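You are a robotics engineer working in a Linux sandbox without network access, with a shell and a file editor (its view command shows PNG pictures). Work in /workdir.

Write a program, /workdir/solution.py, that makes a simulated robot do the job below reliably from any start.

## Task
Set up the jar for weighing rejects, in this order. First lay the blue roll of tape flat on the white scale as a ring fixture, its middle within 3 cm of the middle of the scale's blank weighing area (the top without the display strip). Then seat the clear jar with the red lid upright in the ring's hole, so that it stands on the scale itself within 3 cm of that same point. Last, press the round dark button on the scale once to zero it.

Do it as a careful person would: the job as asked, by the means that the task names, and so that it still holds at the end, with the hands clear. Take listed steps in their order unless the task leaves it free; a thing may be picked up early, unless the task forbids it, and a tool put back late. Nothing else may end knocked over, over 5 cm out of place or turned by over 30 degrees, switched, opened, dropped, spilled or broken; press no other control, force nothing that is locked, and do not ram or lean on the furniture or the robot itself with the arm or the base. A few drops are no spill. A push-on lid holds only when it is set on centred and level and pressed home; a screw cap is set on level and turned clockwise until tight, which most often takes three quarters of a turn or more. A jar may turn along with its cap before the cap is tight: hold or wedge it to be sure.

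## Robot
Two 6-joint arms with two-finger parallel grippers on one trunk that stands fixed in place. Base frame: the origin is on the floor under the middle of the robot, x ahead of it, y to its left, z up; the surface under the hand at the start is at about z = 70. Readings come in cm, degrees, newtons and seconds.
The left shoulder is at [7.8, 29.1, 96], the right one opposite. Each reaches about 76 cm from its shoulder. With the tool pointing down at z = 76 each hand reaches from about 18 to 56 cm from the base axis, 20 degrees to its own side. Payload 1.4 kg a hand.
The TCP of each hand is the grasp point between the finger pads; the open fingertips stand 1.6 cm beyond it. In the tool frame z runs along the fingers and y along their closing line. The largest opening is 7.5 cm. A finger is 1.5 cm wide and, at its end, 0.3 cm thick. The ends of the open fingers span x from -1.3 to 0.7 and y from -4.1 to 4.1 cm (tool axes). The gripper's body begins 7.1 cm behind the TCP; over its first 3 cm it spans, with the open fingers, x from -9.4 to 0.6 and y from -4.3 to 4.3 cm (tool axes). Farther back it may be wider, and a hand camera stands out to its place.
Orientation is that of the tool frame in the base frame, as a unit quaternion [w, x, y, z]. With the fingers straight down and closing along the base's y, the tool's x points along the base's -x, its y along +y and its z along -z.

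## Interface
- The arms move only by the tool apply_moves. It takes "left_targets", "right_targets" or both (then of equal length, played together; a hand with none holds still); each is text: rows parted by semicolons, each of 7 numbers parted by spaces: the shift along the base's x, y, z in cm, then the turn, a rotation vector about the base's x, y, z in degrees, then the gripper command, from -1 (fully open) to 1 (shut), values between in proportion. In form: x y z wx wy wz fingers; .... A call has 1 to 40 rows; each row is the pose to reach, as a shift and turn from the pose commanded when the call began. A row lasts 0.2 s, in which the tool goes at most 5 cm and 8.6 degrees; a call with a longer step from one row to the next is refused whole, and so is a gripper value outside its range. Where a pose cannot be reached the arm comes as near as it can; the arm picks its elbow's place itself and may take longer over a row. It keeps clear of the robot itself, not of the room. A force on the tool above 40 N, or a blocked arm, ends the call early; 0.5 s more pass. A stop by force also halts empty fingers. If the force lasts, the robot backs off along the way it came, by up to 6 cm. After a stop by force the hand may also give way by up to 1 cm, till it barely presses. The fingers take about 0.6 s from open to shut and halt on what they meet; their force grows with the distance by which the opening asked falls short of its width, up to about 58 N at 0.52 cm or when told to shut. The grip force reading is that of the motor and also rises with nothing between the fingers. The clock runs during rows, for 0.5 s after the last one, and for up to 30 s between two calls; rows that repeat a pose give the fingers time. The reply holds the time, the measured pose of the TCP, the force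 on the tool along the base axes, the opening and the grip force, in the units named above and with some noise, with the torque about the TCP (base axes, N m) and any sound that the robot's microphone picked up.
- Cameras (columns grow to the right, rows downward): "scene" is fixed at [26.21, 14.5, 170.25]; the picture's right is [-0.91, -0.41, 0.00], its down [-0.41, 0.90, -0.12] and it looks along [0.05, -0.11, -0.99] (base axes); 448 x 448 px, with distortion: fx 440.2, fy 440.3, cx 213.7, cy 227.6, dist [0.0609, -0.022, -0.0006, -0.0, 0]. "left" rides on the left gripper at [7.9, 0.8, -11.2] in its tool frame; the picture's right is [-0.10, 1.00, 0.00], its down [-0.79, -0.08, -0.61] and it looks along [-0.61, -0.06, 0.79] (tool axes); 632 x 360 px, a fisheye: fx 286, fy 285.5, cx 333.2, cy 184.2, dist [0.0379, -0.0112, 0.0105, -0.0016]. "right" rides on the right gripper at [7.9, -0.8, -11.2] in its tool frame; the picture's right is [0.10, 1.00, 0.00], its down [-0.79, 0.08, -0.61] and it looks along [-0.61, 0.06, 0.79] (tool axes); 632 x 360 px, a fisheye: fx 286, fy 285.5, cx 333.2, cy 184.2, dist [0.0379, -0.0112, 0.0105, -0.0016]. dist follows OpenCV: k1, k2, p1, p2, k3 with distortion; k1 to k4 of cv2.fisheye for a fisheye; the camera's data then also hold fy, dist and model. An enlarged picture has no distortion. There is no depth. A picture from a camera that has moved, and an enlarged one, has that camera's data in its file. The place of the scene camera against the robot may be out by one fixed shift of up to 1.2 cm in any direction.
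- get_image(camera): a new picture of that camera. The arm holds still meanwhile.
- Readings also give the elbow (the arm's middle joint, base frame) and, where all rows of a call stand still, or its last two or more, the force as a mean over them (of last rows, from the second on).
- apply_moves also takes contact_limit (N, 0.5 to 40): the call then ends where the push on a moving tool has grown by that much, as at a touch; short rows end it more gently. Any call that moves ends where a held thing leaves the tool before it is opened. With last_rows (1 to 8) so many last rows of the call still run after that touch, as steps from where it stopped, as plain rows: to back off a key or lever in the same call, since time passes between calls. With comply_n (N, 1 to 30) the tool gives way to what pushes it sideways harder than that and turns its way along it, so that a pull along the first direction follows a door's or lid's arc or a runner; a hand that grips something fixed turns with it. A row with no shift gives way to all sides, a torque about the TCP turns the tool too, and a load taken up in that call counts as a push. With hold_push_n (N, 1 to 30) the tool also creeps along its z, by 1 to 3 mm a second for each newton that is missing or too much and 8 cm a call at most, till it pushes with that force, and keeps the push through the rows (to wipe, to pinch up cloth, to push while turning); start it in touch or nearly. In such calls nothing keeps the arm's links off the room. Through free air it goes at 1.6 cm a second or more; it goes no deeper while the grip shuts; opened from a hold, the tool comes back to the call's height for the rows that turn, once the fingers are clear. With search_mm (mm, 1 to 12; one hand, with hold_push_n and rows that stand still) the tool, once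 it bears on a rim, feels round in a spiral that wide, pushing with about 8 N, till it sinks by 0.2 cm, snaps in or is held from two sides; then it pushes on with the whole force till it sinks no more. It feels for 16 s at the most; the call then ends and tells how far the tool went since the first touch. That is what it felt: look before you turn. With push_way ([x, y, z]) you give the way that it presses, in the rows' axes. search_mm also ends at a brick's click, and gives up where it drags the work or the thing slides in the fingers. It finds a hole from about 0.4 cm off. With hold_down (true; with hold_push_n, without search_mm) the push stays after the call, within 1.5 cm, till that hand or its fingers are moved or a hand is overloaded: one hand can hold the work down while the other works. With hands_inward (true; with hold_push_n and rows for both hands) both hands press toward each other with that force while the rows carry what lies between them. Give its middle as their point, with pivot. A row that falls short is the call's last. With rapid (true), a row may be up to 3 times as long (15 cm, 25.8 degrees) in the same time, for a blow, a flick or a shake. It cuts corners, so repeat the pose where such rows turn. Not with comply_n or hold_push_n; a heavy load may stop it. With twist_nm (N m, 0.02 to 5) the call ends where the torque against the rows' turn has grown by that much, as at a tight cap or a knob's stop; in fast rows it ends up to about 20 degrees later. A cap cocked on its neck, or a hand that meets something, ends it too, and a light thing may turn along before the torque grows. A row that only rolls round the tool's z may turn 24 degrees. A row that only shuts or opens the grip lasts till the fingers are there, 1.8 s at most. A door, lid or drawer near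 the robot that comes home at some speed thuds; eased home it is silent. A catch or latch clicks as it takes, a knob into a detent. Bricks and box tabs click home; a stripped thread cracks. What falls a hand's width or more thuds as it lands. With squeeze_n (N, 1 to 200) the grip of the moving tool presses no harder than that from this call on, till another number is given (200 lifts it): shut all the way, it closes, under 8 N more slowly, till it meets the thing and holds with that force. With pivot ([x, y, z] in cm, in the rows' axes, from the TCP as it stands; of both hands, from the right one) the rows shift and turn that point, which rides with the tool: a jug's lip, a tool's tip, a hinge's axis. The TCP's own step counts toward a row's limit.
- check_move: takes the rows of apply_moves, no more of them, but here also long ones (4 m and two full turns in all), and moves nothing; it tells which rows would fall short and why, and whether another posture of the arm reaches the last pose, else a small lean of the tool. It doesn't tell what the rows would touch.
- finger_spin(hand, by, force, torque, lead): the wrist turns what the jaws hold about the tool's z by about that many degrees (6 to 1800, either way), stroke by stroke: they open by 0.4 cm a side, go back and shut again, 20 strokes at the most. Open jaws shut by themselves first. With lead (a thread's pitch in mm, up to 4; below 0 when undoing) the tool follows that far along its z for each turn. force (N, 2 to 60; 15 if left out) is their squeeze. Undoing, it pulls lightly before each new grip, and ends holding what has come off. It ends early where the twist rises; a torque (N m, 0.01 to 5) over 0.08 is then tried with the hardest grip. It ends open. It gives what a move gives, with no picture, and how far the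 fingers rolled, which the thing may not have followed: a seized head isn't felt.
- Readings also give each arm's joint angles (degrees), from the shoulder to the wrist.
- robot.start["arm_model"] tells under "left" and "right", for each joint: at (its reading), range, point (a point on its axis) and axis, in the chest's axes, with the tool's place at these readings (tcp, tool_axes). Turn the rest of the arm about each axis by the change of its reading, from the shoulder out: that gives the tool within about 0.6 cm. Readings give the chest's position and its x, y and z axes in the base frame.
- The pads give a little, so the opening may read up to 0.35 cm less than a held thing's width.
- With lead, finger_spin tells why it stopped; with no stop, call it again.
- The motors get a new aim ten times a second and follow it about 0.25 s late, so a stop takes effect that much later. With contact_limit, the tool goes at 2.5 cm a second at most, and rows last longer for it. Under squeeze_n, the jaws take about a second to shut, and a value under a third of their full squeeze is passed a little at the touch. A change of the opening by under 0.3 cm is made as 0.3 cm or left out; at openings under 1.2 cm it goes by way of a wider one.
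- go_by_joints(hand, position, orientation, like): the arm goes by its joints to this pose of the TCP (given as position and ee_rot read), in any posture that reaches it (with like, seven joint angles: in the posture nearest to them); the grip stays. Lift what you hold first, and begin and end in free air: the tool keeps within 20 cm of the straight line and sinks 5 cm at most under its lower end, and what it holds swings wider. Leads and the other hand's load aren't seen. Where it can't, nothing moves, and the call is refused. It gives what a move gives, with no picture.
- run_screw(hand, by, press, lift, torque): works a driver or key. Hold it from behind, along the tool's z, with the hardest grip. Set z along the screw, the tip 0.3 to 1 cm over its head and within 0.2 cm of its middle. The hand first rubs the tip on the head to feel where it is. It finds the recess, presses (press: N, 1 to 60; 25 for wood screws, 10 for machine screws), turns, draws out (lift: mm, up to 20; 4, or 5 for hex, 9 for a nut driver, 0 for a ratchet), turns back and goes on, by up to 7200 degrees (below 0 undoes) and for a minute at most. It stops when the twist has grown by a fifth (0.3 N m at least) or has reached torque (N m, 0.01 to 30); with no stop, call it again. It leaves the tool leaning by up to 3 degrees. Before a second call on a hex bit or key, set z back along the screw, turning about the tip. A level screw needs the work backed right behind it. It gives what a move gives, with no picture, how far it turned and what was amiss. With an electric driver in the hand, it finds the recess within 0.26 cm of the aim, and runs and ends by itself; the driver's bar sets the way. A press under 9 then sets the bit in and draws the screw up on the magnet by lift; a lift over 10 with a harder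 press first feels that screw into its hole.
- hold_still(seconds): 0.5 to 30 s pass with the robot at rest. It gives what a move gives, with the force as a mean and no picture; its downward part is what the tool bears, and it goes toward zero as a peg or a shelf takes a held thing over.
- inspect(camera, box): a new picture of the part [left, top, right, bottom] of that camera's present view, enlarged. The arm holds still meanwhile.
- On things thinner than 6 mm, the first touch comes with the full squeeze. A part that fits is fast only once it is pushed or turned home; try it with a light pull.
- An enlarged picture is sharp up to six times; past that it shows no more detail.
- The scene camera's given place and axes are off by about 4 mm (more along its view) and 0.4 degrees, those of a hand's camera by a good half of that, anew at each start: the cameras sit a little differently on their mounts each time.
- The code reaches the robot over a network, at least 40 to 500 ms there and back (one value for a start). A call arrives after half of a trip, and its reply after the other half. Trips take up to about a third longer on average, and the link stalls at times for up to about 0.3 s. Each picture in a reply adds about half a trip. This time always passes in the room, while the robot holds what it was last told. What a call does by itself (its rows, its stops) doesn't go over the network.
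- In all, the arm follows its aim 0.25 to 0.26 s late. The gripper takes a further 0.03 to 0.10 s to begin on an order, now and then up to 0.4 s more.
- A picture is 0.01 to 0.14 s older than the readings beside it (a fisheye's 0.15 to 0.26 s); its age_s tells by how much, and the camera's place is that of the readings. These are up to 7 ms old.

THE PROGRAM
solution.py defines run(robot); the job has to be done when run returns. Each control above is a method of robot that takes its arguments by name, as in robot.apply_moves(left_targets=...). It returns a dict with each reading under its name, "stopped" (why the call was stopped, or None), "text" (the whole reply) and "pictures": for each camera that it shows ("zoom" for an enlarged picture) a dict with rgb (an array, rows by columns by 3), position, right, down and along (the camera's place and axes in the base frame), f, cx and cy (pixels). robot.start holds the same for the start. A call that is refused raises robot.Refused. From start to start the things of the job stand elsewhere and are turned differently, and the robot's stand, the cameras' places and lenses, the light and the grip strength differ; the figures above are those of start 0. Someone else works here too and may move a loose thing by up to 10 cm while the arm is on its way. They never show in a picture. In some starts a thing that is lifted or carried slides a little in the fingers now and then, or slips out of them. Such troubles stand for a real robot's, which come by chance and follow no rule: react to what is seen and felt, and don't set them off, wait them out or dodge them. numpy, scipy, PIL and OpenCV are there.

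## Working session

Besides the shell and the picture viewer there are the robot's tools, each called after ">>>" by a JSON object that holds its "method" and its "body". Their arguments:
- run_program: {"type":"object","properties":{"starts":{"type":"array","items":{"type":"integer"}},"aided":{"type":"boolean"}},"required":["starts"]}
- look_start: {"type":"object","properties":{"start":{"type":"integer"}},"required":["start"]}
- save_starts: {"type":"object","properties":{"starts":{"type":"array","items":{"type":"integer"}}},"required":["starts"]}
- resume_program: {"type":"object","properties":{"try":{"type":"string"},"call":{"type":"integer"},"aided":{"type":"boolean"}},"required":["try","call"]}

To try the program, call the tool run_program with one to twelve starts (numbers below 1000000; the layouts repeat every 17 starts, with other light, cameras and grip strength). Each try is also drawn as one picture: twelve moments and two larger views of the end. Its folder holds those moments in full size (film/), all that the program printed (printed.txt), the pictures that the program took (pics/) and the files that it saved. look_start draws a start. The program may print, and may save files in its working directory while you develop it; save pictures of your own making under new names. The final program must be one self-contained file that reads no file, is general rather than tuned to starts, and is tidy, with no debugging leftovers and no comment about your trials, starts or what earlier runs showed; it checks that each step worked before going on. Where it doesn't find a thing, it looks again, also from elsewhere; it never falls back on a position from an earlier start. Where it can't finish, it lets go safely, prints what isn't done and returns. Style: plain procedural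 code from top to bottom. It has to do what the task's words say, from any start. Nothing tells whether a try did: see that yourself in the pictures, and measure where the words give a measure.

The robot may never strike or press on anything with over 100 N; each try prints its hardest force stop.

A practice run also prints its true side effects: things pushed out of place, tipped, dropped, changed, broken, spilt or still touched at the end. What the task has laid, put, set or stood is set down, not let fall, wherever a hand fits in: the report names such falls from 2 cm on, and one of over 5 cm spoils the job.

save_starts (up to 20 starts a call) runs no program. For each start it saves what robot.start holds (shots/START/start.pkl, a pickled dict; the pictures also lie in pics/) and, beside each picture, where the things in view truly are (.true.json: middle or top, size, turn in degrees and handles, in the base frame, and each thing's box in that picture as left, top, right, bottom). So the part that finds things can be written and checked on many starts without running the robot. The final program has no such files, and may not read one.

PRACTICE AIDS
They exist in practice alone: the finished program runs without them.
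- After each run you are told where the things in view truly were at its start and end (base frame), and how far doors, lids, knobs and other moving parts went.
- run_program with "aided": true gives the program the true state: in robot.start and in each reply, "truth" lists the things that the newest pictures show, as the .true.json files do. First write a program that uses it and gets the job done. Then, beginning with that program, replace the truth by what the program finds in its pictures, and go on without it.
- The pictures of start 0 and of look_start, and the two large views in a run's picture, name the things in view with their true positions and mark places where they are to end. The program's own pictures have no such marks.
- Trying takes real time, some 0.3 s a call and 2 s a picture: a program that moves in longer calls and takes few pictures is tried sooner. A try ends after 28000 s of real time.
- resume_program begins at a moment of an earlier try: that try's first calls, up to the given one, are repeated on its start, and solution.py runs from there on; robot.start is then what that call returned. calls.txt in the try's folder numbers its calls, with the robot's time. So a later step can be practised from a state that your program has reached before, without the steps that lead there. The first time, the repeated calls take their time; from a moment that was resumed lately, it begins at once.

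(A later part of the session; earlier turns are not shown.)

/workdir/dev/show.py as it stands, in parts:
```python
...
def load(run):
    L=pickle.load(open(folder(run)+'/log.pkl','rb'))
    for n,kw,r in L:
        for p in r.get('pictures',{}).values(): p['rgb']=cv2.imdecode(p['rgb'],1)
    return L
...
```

```bash
cd /workdir && cat > dev/t_elbow.py <<'E'
import sys, glob, pickle, numpy as np
rows=[]; per=[]
for d in sorted(glob.glob('runs/0*_start*')):
    if int(d[5:8]) not in (21,22,23,31,35): continue
    try: L = pickle.load(open(d + '/log.pkl', 'rb'))
    except Exception: continue
    lo={}
    for i,(nm,kw,r) in enumerate(L):
        if nm!='apply_moves': continue
        h='left' if 'left_targets' in kw else 'right'
        e=r[h+'_joint angles'][3]; f=np.hypot(*r[h+'_wrist_force'][:2]); rows.append((e,f))
        k='ring' if r[h+'_gripper_force']>5 and 1<r[h+'_opening']<3 else 'jar' if r[h+'_gripper_force']>5 and r[h+'_opening']>5 else 'free'
        lo[k]=min(lo.get(k,999),e)
    per.append((int(d.split('start')[1])%17,lo))
rows=np.array(rows)
for a,b in ((0,25),(25,30),(30,35),(35,40),(40,50),(50,60),(60,80),(80,150)):
    v=rows[(rows[:,0]>=a)&(rows[:,0]<b),1]
    if len(v): print(a,b,len(v),np.round(np.percentile(v,[50,90,100]),1))
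for lay in range(17):
    v=[l for n,l in per if n==lay]
    print(lay,*[(k,[round(l[k]) for l in v if k in l]) for k in ('ring','jar','free')])
E
python dev/t_elbow.py; python - <<'E'
import pickle
L=pickle.load(open('/workdir/runs/035_start221/log.pkl','rb'))
print(L[0][2]['arm_model']['right']['range'])
E
cat dev/t_plan.py | head -40
```

```text
0 25 23 [3.4 8.2 9.4]
25 30 7 [ 7.2 12.6 13.8]
30 35 8 [ 8.7 12.9 13.7]
35 40 32 [ 3.1 10.4 15.8]
40 50 259 [ 3.8  9.5 14.9]
50 60 359 [ 3.3  8.3 14.6]
60 80 635 [ 2.6  6.6 12.6]
80 150 1744 [ 1.6  4.5 10.3]
0 ('ring', [50, 42, 45]) ('jar', [50, 50, 46]) ('free', [30, 20, 20])
1 ('ring', [58, 60]) ('jar', [61, 59]) ('free', [40, 43])
2 ('ring', [48, 39]) ('jar', [56, 53]) ('free', [46, 17])
3 ('ring', [38, 36, 42, 40]) ('jar', [65, 52, 63, 59]) ('free', [16, 16, 19, 17])
4 ('ring', [44, 49, 48]) ('jar', [55, 53, 54]) ('free', [24, 32, 20])
5 ('ring', [51, 46]) ('jar', [44, 44]) ('free', [30, 18])
6 ('ring', [49, 50, 49, 45]) ('jar', [50, 48, 52, 44]) ('free', [21, 44, 43, 25])
7 ('ring', [41, 52, 54, 51]) ('jar', [89, 61, 58, 58]) ('free', [20, 32, 38, 31])
8 ('ring', [37, 45, 45]) ('jar', [69, 68, 68]) ('free', [19, 17, 18])
9 ('ring', [50, 38]) ('jar', [40, 60]) ('free', [26, 19])
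10 ('ring', [42, 43]) ('jar', [42, 58]) ('free', [19, 20])
11 ('ring', [78]) ('jar', [66]) ('free', [60])
12 ('ring', []) ('jar', []) ('free', [])
13 ('ring', []) ('jar', []) ('free', [])
14 ('ring', []) ('jar', []) ('free', [])
15 ('ring', []) ('jar', []) ('free', [])
16 ('ring', [45, 46, 43]) ('jar', [55, 58, 62]) ('free', [45, 47, 22])
[[-148.0, 173.0], [-88.0, 118.0], [0.0, 0.0], [2.0, 175.0], [-88.0, 88.0], [2.0, 178.0], [-118.0, 118.0]]
import sys; sys.path.insert(0,'dev'); sys.path.insert(0,'.')
import time
import solution as S, numpy as np, pickle
from multiprocessing import Pool
S.note=lambda *a:None
st=pickle.load(open('shots/0/start.pkl','rb'))
def job(a):
    x,y=a; out=[]
    scale=S.pose([40,2,70]); ring=S.pose([41.8,2,71.8])
    s={"reading":st,"arms":st['arm_model'],"tilt":{h:np.zeros(3) for h in S.HANDS},"things":{"scale":scale,"ring":ring},"failed at":{h:[] for h in S.HANDS}}
    for yaw in range(0,360,45):
        d=np.array([np.cos(np.radians(yaw)),np.sin(np.radians(yaw)),0])
        s['things']['jar']=S.lying(np.array([x,y,73.2])+3.8*d,yaw)
        s['homes']={'ring':S.pose([32,-19,70]),'jar':S.pose([39.7,16.5,70])}; got=[]; t0=time.time()
        S.carry=lambda s,n,g: got.append(g)
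        S.stand_up(s); g=got[0]
        out.append('%s%s%3d'%('U' if S.is_upright(g) else 'L',('=' if S.apart(g,S.pose([x,y,70]))<6 else '+-'[int(g[1,3]<0)]),S.plan_carry(s,'jar',g)[0]))
    return f'{x},{y}: '+' '.join(out)+' %.1fs'%(time.time()-t0)
print('\n'.join(Pool(8).map(job,[(22,20),(22,40),(32,16),(32,30),(32,45),(44,18),(44,30),(52,20),(50,42),(22,2),(30,-20),(55,2)])))
```

```bash
cd /workdir && python - <<'E'
import glob, pickle, numpy as np
for d in sorted(glob.glob('runs/031_start*')+glob.glob('runs/035_start*')):
    L = pickle.load(open(d + '/log.pkl', 'rb')); out=[]
    for i,(nm,kw,r) in enumerate(L):
        if nm!='apply_moves': continue
        h='left' if 'left_targets' in kw else 'right'
        e=r[h+'_joint angles'][3]
        if e<33: out.append(f"{i}{h[0]} e{e:.0f} {np.round(r[h+'_position']).astype(int).tolist()} op{r[h+'_opening']:.0f} F{np.hypot(*r[h+'_wrist_force'][:2]):.0f}")
    print(d[9:],len(L),' | '.join(out)[:330])
E
```

```text
start68 121 49r e20 [43, 4, 86] op5 F6
start69 139 
start70 109 39r e17 [38, 6, 86] op5 F1
start71 110 41r e17 [49, 2, 85] op5 F2
start72 114 45r e20 [48, -3, 86] op5 F7
start73 120 49r e18 [50, 2, 88] op5 F8
start74 105 40r e25 [43, -2, 86] op5 F3
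start75 103 41r e31 [44, -1, 88] op5 F8
start76 107 41r e18 [38, 10, 87] op5 F3
start77 115 44r e19 [49, 3, 86] op5 F7
start78 106 35r e20 [43, 5, 87] op5 F7
start79 109 
start220 206 43r e22 [43, -2, 85] op5 F3
start221 115 44r e20 [48, -1, 87] op5 F9
```

```bash
cd /workdir && cmp solution.py dev/final_c.py && echo same && wc -l solution.py && python3 -c "import ast;ast.parse(open('solution.py').read());print('ok')" && grep -nE "open\(|pickle|truth|imwrite|np\.load|np\.save" solution.py; grep -n "^import\|^from" solution.py
```

```text
same
1067 solution.py
ok
6:import contextlib
7:import itertools
9:import cv2
10:import numpy as np
11:from scipy.optimize import least_squares
12:from scipy.spatial.transform import Rotation, Slerp
```

```bash
cd /workdir && cat solution.py | head -400
```

```text
"""Lay the roll of tape on the scale, seat the jar in it, and zero the scale.

Lengths are in cm, angles in degrees and forces in N. Poses are 4 x 4 matrices in the base frame; a thing's pose
has its origin in the middle of its foot and z along its axis. A grip is the hand's pose in the thing's axes.
"""
import contextlib
import itertools

import cv2
import numpy as np
from scipy.optimize import least_squares
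from scipy.spatial.transform import Rotation, Slerp

STEPS = {"ring": "laying the ring on the scale", "jar": "seating the jar in the ring", "button": "zeroing the scale"}
MOST_MOVES = 12

# The things. The scale's x axis points away from its display.
TABLE_Z = 70.0
WORK_AREA = np.array([[12.0, -62.0], [64.0, 62.0]])
RING_R, CORE_R, HOLE_R, RING_H = 5.6, 4.1, 3.8, 2.5
JAR_R, JAR_H, SHOULDER_H, LID_R, LID_H = 3.2, 9.1, 6.4, 2.73, 1.5
PROPPED_H, PROPPED_PITCH, EDGE_LEAN, RING_LEAN, SEAT_PLAY = 6.2, 20, 18, 25, 1.2
SCALE_HALF, SCALE_CORNER, SCALE_H, PLATE_H = np.array([11.0, 8.5]), 2.4, 1.8, 0.4
DISPLAY_HALF, BUTTON_R, BUTTON_H = np.array([1.2, 3.0]), 0.85, 0.3
PAN = np.array([1.8, 0.0, SCALE_H])
DISPLAY = np.array([-8.6, 0.0, SCALE_H])
BUTTON = np.array([-8.6, -5.5, SCALE_H + BUTTON_H])
RADIUS = {"ring": RING_R, "jar": JAR_R}
HEIGHT = {"ring": RING_H, "jar": JAR_H, "scale": SCALE_H}
LEAST_FIRMNESS = {"ring": 0.25, "jar": 0.52, "scale": 0.25}

# The hands.
HANDS, SIDE, SHARED_STRIP = ("left", "right"), {"left": 1, "right": -1}, 12
FULL_OPENING, TIP = 7.5, 1.6
TIP_MARKS = np.array([[0.34, -4.0, TIP], [0.34, 4.0, TIP]])
LOOKOUTS = ((31, 32, 95), (24, 46, 98), (38, 16, 97))
GRIP_HEIGHT = {"ring": 2.1, "jar": 5.0}
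LEANS = {"ring": (0, 10, 20), "jar": (0, 10, 20, 35)}
SQUEEZE, TOUCH_FORCE = {"ring": 30, "jar": 15}, 10
PAD_OFFSET = {"ring": 0.6, "jar": 0.3}
GRIP_WIDTH = {"ring": RING_R - HOLE_R, "jar": 2 * JAR_R}
GRIP_OPENING = {"ring": 4.6, "jar": FULL_OPENING}
GRIP_BITE, FIRST_LOOK = 0.7, 14
CLEARANCE, SIDE_GAP = {"ring": 3.2, "jar": 2.3}, 2.2
JOINT_MARGINS = np.array([10, 10, 0, 38, 12, 15, 20])
OUT_OF_REACH = 500.0


# ---- Geometry ----

def turn(rotvec):
    return Rotation.from_rotvec(rotvec, degrees=True).as_matrix()


def pose(position, rotvec=(0, 0, 0)):
    result = np.eye(4)
    result[:3, :3], result[:3, 3] = turn(rotvec), position
    return result


def shifted(place, shift, rotvec=(0, 0, 0)):
    """The pose shifted and turned about its own origin, in the base's axes."""
    result = pose(place[:3, 3] + shift, rotvec)
    result[:3, :3] = result[:3, :3] @ place[:3, :3]
    return result


def raised(place, rise):
    return shifted(place, [0, 0, rise])


def placed(points, place):
    return points @ place[:3, :3].T + place[:3, 3]


def apart(first, second):
    """Level distance between two poses."""
    return np.linalg.norm(first[:2, 3] - second[:2, 3])


def askew(first, second):
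    """Angle between the orientations of two poses."""
    return np.degrees(Rotation.from_matrix(first[:3, :3].T @ second[:3, :3]).magnitude())


def heading(way):
    return np.degrees(np.arctan2(way[1], way[0]))


def circle(count):
    a = np.linspace(0, 2 * np.pi, count, endpoint=False)
    return np.c_[np.cos(a), np.sin(a)]


def beside_scale(scale, points):
    """How far points lie outside the scale's outline (below 0 over it)."""
    over = np.abs(placed(points, np.linalg.inv(scale))[..., :2]) - SCALE_HALF + SCALE_CORNER
    return np.linalg.norm(np.maximum(over, 0), axis=-1) + np.minimum(np.max(over, axis=-1), 0) - SCALE_CORNER


def edge_axis(scale, point):
    """The axis about which a thing at this point tips off the scale's edge."""
    outward = (beside_scale(scale, point + 0.01 * np.eye(3)) - beside_scale(scale, point)) / 0.01
    return np.cross([0, 0, 1], outward)


def resting(scale, name, xy):
    """The pose in which the ring or the jar rests at a place: on the table, on the scale, or across its edge."""
    foot = np.r_[xy, TABLE_Z]
    gap = np.inf if scale is None else beside_scale(scale, foot)
    if gap < 0:
        return pose(foot + [0, 0, SCALE_H])
    if name == "jar" or gap > RING_R - 0.6:
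        return pose(foot)
    slope = np.arctan(SCALE_H / (RING_R + gap))
    return pose(foot + [0, 0, RING_R * np.sin(slope)], np.degrees(slope) * edge_axis(scale, foot))


def lying(lid, yaw, pitch=0):
    """The pose of the jar on its side, from the middle of its lid and the direction in which that points."""
    return pose(lid, [0, 0, yaw]) @ pose(0, [0, 90 - pitch, 0]) @ pose([0, 0, LID_H / 2 - JAR_H])


def is_upright(place):
    return place[2, 2] > 0.8


def is_caught(jar, ring):
    """Whether the jar's lid is over the ring's hole, but too far off its middle for the jar to stand straight."""
    return ring is not None and SEAT_PLAY < apart(jar @ pose([0, 0, JAR_H]), ring) < HOLE_R - 0.4


# ---- Pictures ----

def project(view, points):
    """Pixels at which a view shows base-frame points."""
    p = (np.atleast_2d(points) - view["pose"][:3, 3]) @ view["pose"][:3, :3]
    k = view.get("dist")
    if view.get("model") == "fisheye":
        r = np.hypot(p[:, 0], p[:, 1]) + 1e-9
        a = np.arctan2(r, p[:, 2])
        xy = p[:, :2] * (a * np.polyval([*k[::-1], 1.0], np.minimum(a, 1.5) ** 2) / r)[:, None]
    else:
        xy = p[:, :2] / np.maximum(p[:, 2:], 1e-3)
        if k is not None:
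            x, y = np.clip(xy, -1.2, 1.2).T
            r2 = x * x + y * y
            gain = np.polyval([k[4], k[1], k[0], 1.0], r2)
            xy = np.c_[x * gain + 2 * k[2] * x * y + k[3] * (r2 + 2 * x * x),
                       y * gain + 2 * k[3] * x * y + k[2] * (r2 + 2 * y * y)]
    return xy * [view["f"], view.get("fy", view["f"])] + [view["cx"], view["cy"]]


def sample(image, pixels, outside=0.0):
    """An image's values at a two-dimensional array of pixels."""
    return cv2.remap(image, pixels.astype(np.float32), None, cv2.INTER_LINEAR, borderValue=(outside,) * 4)


def make_view(picture):
    """A picture with its camera's pose and its colour classes."""
    axes = Rotation.from_matrix(np.array([picture["right"], picture["down"], picture["along"]], float).T)
    view = {**picture, "pose": pose(picture["position"], axes.as_rotvec(degrees=True))}
    r, g, b = cv2.split(cv2.GaussianBlur(picture["rgb"].astype(np.float32), (0, 0), 0.7))
    high, low = np.maximum(np.maximum(r, g), b), np.minimum(np.minimum(r, g), b)
    level = np.percentile(high, 85)
    blue = (b - r > 0.16 * (b + r) + 6) & (b > g + 4)
    red = (np.minimum(r - 2 * g + b, r - b) > 0.3 * r + 6) & (r > 0.25 * level)
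    white = (low > 0.6 * high) & (high > 0.5 * level) & ~blue
    dark = (high < 0.42 * level) & (low > 0.4 * high) & ~blue & ~red
    for name, mask in (("blue", blue), ("red", red), ("white", white), ("dark", dark)):
        view[name] = mask.astype(np.float32)
    view["shade"] = {"blue": (b - r) / level, "red": (r - 2 * g + b) / level, "white": b / level, "grey": r / level}
    view["pivot"] = view["pose"][:3, 3]
    return view


def tilted(view, tilt):
    """The view with its camera turned about its pivot by a small tilt about the base's x and y."""
    return {**view, "pose": pose(view["pivot"], [*tilt, 0]) @ pose(-view["pivot"]) @ view["pose"]}


def table_grid(z, step):
    """Points at height z over the work area and a margin round it."""
    xs, ys = (np.arange(low - 8, high + 8, step) for low, high in WORK_AREA.T)
    return np.stack(np.meshgrid(xs, ys, [z], indexing="ij"), -1)[:, :, 0]


def from_above(view, image, z, step, outside=0.0):
    """An image of the view as seen from straight above, at height z; also the x, y of its cells."""
    grid = table_grid(z, step)
    return sample(image, project(view, grid.reshape(-1, 3)).reshape(*grid.shape[:2], 2), outside), grid[..., :2]


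def template_grid(reach, step):
    line = np.arange(-round(reach / step), round(reach / step) + 1) * step
    return np.stack(np.meshgrid(line, line, indexing="ij"), -1)


def best_match(image, grid, area, inner, rims):
    """Where in the area the image's mean under the inner template most exceeds its weighted means under the rims."""
    kernel = inner / inner.sum() - sum(weight * rim / rim.sum() for weight, rim in rims)
    score = cv2.filter2D(image, -1, kernel.astype(np.float32), borderType=cv2.BORDER_CONSTANT)
    inside = np.all((grid >= area[0]) & (grid <= area[1]), axis=-1)
    cell = np.unravel_index(np.argmax(np.where(inside, score, -9)), score.shape)
    return score[cell], grid[cell]


def spot_round(view, name, scale):
    """Rough pose of the ring or the upright jar; None if it does not show."""
    step = 0.3
    r = np.linalg.norm(template_grid(8.5, step), axis=-1)
    if name == "ring":
        colour, z = "blue", RING_H - 0.3
        inner, rims = (r > CORE_R) & (r < RING_R), [(1, r < 3), (1, (r > 7) & (r < 8.5))]
    else:
        colour, z = "red", JAR_H - LID_H / 2
        inner, rims = r < LID_R, [(2, (r > 4) & (r < 5.5))]
    foot = TABLE_Z + SCALE_H
    for _ in range(2):
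        score, xy = best_match(*from_above(view, view[colour], foot + z, step), WORK_AREA, inner, rims)
        place = resting(scale, name, xy)
        if place[2, 3] == foot:
            break
        foot = place[2, 3]
    return place if score > 0.3 else None


def spot_leaning(view, scale, ring):
    """Rough pose of the jar if it is caught in the ring's hole or has its foot on the scale's edge; else None."""
    jar = spot_round(view, "jar", scale)
    if jar is not None and is_caught(jar, ring):
        lean = RING_LEAN * np.cross([0, 0, 1], jar[:3, 3] - ring[:3, 3]) / apart(jar, ring)
    elif jar is not None and scale is not None and 0 < beside_scale(scale, jar[:3, 3]) < JAR_H:
        lean = EDGE_LEAN * edge_axis(scale, jar[:3, 3])
    else:
        return None
    return pose(jar[:3, 3] + [0, 0, JAR_H + 0.5], lean) @ pose([0, 0, -JAR_H])


def wall_contrast(view, jar):
    """How clearly the view shows the two sides of the jar's clear body at this pose."""
    side = np.cross(view["pose"][:3, 3] - jar[:3, 3], jar[:3, 2])
    sides = np.outer([-1, 1], side / np.linalg.norm(side))
    axis = placed(np.outer(np.linspace(0.5, JAR_H - LID_H - 1.5, 12), [0, 0, 1]), jar)
    inner, outer = (sample(view["shade"]["white"], np.array([project(view, axis + r * way) for way in sides]))
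                    for r in (JAR_R - 0.6, JAR_R + 0.8))
    return np.min(np.median(np.abs(inner - outer), axis=1))


def lid_in_sight(view, jar):
    """Points of the lid (the jar's axes) that neither the lid itself nor the jar's body hides from the view."""
    eye = placed(view["pose"][:3, 3], np.linalg.inv(jar))
    points = np.vstack([np.c_[LID_R * circle(36), np.full(36, z)] for z in np.linspace(JAR_H - LID_H, JAR_H, 5)])
    rays = eye - points
    facing = (np.sum(rays[:, :2] * points[:, :2], axis=1) > 0) | ((points[:, 2] == JAR_H) & (eye[2] > JAR_H))
    at_shoulder = points + rays * (points[:, 2:] - SHOULDER_H) / np.maximum(-rays[:, 2:], 1e-3)
    return points[facing & (np.linalg.norm(at_shoulder[:, :2], axis=1) > JAR_R - 0.2)]


def fit_lid(view, blob, lid, yaw, pitch):
    """Fit a fallen jar to the pixels of its lid, from a first guess: (misfit, pose). A level jar is kept level."""
    ways, size = circle(24), np.linalg.norm(lid - view["pose"][:3, 3]) / view["f"]
    extent = np.max(np.argwhere(blob)[:, ::-1] @ ways.T, axis=0) + 0.4
    stiffness = np.array([0, 0, 0.2, 0, 0.015, 2] if pitch else [0, 0, 0.5, 0, 1, 2])

    def jar_at(x):
        return lying(lid + x[:3], yaw + x[3], pitch + x[4])

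    def misses(x, points):
        shown = project(view, placed(points, jar_at(x)))
        return np.r_[(np.max(shown @ ways.T, axis=0) - extent) * size + x[5], stiffness * x]

    x = np.zeros(6)
    for _ in range(3):
        points = lid_in_sight(view, jar_at(x))
        if not len(points):
            return np.inf, jar_at(x)
        fit = least_squares(misses, x, x_scale="jac", max_nfev=6, args=(points,))
        x = fit.x
    return fit.cost, jar_at(x)


def spot_lying(view, scale, ring, known):
    """Pose of the jar on its side or propped on the ring, from the outline of its lid; None if it does not show.

    Its body lies on that side of the lid where its walls show, in the ring's hole, or where its known pose has it.
    """
    eye, cells, best = view["pose"][:3, 3], table_grid(TABLE_Z + JAR_R, 0.5).reshape(-1, 3), (0.08, None)
    pixels, mask = project(view, cells), cv2.morphologyEx(view["red"], cv2.MORPH_OPEN, np.ones((3, 3)))
    _, labels, stats, centres = cv2.connectedComponentsWithStats(mask.astype(np.uint8))
    for label in np.flatnonzero(stats[1:, cv2.CC_STAT_AREA] > 80) + 1:
        offsets = np.linalg.norm(pixels - centres[label], axis=1)
        middle = cells[np.argmin(offsets)]
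        if offsets.min() > 8 or not 3 < np.max(stats[label, 2:4]) * np.linalg.norm(middle - eye) / view["f"] < 9:
            continue
        guesses = [(resting(scale, "jar", middle[:2])[:3, 3] + [0, 0, JAR_R], 0)]
        if ring is not None:
            propped = middle + (eye - middle) * (ring[2, 3] + PROPPED_H - middle[2]) / (eye[2] - middle[2])
            guesses += [(propped, PROPPED_PITCH)] if apart(pose(propped), ring) < JAR_H else []
        for (lid, pitch), yaw in itertools.product(guesses, range(0, 360, 45)):
            misfit, jar = fit_lid(view, labels == label, lid, yaw, pitch)
            score = wall_contrast(view, jar) - 0.2 * misfit + (0 if known is None else 0.1 * jar[:3, 2] @ known[:3, 2])
            score += 0.15 if pitch and apart(jar, ring) < RING_R else 0
            if misfit < 0.4 and score > best[0] and not is_upright(jar):
                best = (score, jar)
    return best[1]


def spot_scale(view, known):
    """Rough pose of the scale, close to its known pose if there is one; None if it does not show."""
    step = 0.5
    likeness = view["white"] + 0.5 * np.maximum(view["blue"], view["red"]) + 0.3 * view["dark"]
    image, grid = from_above(view, likeness, TABLE_Z + SCALE_H, step, 0.3)
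    area, yaws, best = WORK_AREA, np.arange(-90, 90, 6), (0.4, None)
    if known is not None:
        area, yaws, best = known[:2, 3] + [[-7], [7]], heading(known[:, 0]) + np.arange(-9, 10, 3), (0.2, None)
    for yaw in yaws:
        gap = np.max(np.abs(template_grid(17, step) @ turn([0, 0, yaw])[:2, :2]) - SCALE_HALF, axis=-1)
        score, xy = best_match(image, grid, area, gap < 0, [(1, (gap > 0) & (gap < 2.5))])
        if score > best[0]:
            best = (score, pose([*xy, TABLE_Z], [0, 0, yaw]))
    return best[1]


def face_scale(view, scale):
    """The scale's pose, turned so that its display and button lie where the picture shows them."""
    spots = np.vstack([BUTTON[:2] + 0.6 * circle(8), DISPLAY[:2] + box_outline(DISPLAY_HALF - 0.4, 0)[0]])
    covers = np.maximum(view["dark"], np.maximum(view["blue"], view["red"]))
    choices = []
    for place in (scale, shifted(scale, 0, [0, 0, 180])):
        pixels = project(view, placed(np.c_[spots, np.full(len(spots), SCALE_H)], place))[None]
        light = np.minimum(sample(view["shade"]["grey"], pixels), 0.9)
        choices.append((np.mean(np.where(sample(covers, pixels, 1.0) > 0.5, 0.75, light)), place))
    return min(choices, key=lambda choice: choice[0])[1]


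def box_outline(half, corner, spacing=0.6):
    """Points along a rounded rectangle and their outward directions."""
    points, outward = [], []
    for axis in (0, 1):
        along = np.arange(corner - half[1 - axis] + spacing / 2, half[1 - axis] - corner, spacing)
        for sign in (-1, 1):
            normal = np.eye(2)[axis] * sign
            points.append(normal * half + np.outer(along, np.eye(2)[1 - axis]))
            outward.append(np.tile(normal, (len(along), 1)))
    if corner:
        ways = circle(24)[np.arange(24) % 6 > 0]
        points.append(np.sign(ways) * (half - corner) + corner * ways)
        outward.append(ways)
    return np.vstack(points), np.vstack(outward)


def outlines(name, eye):
    """A thing's edges as seen from the eye, in its own axes: (points, directions out of the colour, colour)."""
    if name == "ring":
        ways = circle(72)
        rims = [(RING_R * ways, ways, RING_H, RING_H, "blue"), (CORE_R * ways, -ways, RING_H, 0, "blue")]
    elif name == "jar":
        rims = [(LID_R * circle(60), circle(60), JAR_H, LID_H, "red")]
    else:
        frame, ways = box_outline(DISPLAY_HALF, 0)
        rims = [(*box_outline(SCALE_HALF, SCALE_CORNER), SCALE_H, PLATE_H, "white"),
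                (DISPLAY[:2] + frame, -ways, SCALE_H, 0, "grey"),
                (BUTTON[:2] + BUTTON_R * circle(16), -circle(16), BUTTON[2], BUTTON_H, "grey")]
    return [(np.c_[points, top - depth * (np.sum((eye[:2] - points) * outward, axis=1) > 0)],
             np.c_[outward, np.zeros(len(outward))], colour) for points, outward, top, depth, colour in rims]


def find_edges(view, place, points, outward, colour, reach):
    """For each outline point the picture's edge within reach of it: (pixel, normal, whether there is one)."""
    pixels = project(view, placed(points, place))
    tangent = project(view, placed(points + 0.05 * np.cross([0, 0, 1], outward), place)) - pixels
    across = project(view, placed(points + 0.05 * outward, place)) - pixels
    normal = np.c_[tangent[:, 1], -tangent[:, 0]] / (np.linalg.norm(tangent, axis=1, keepdims=True) + 1e-9)
    normal *= np.sign(np.sum(normal * across, axis=1, keepdims=True))
    span = max(2.5, reach * np.median(np.linalg.norm(tangent, axis=1)) / 0.05)
    offsets = np.arange(-span - 2.5, span + 2.51, 0.5)
    lines = pixels[:, None] + offsets[None, :, None] * normal[:, None]
    shade = sample(view["shade"][colour], lines)
    own = sample(view["white" if colour == "grey" else colour], lines, np.nan)
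    fall = shade[:, 4:-6] - shade[:, 6:-4] + shade[:, 3:-7] - shade[:, 7:-3]
    valid = (np.fmax(own[:, :-10], own[:, 2:-8]) > 0.5) & np.isfinite(own[:, :-10] + own[:, 10:])
    if colour != "grey":
        valid &= (np.fmin(own[:, 10:], own[:, 8:-2]) < 0.5) & (sample(view["dark"], lines)[:, 10:] < 0.5)
    peak = np.zeros_like(valid)
    peak[:, 1:-1] = (fall[:, 1:-1] >= fall[:, :-2]) & (fall[:, 1:-1] > fall[:, 2:])
    score = np.where(valid & peak, fall * (1 - 0.4 * np.abs(offsets[5:-5]) / span), 0)
    rows, k = np.arange(len(score)), np.clip(np.argmax(score, axis=1), 1, fall.shape[1] - 2)
    before, here, after = (fall[rows, k + d] for d in (-1, 0, 1))
    shift = offsets[k + 5] + 0.25 * (after - before) / np.maximum(2 * here - before - after, 1e-6)
    return pixels + shift[:, None] * normal, normal, score[rows, k] > 0.04


def damped(errors, softness):
    """Errors with the large ones made small, so that stray edges count for little."""
    return np.sign(errors) * softness * np.sqrt(np.log1p((errors / softness) ** 2))


def refine(view, things, slack):
    """Fit the things' poses, the camera's tilt and the things' common height to the picture's edges.
```

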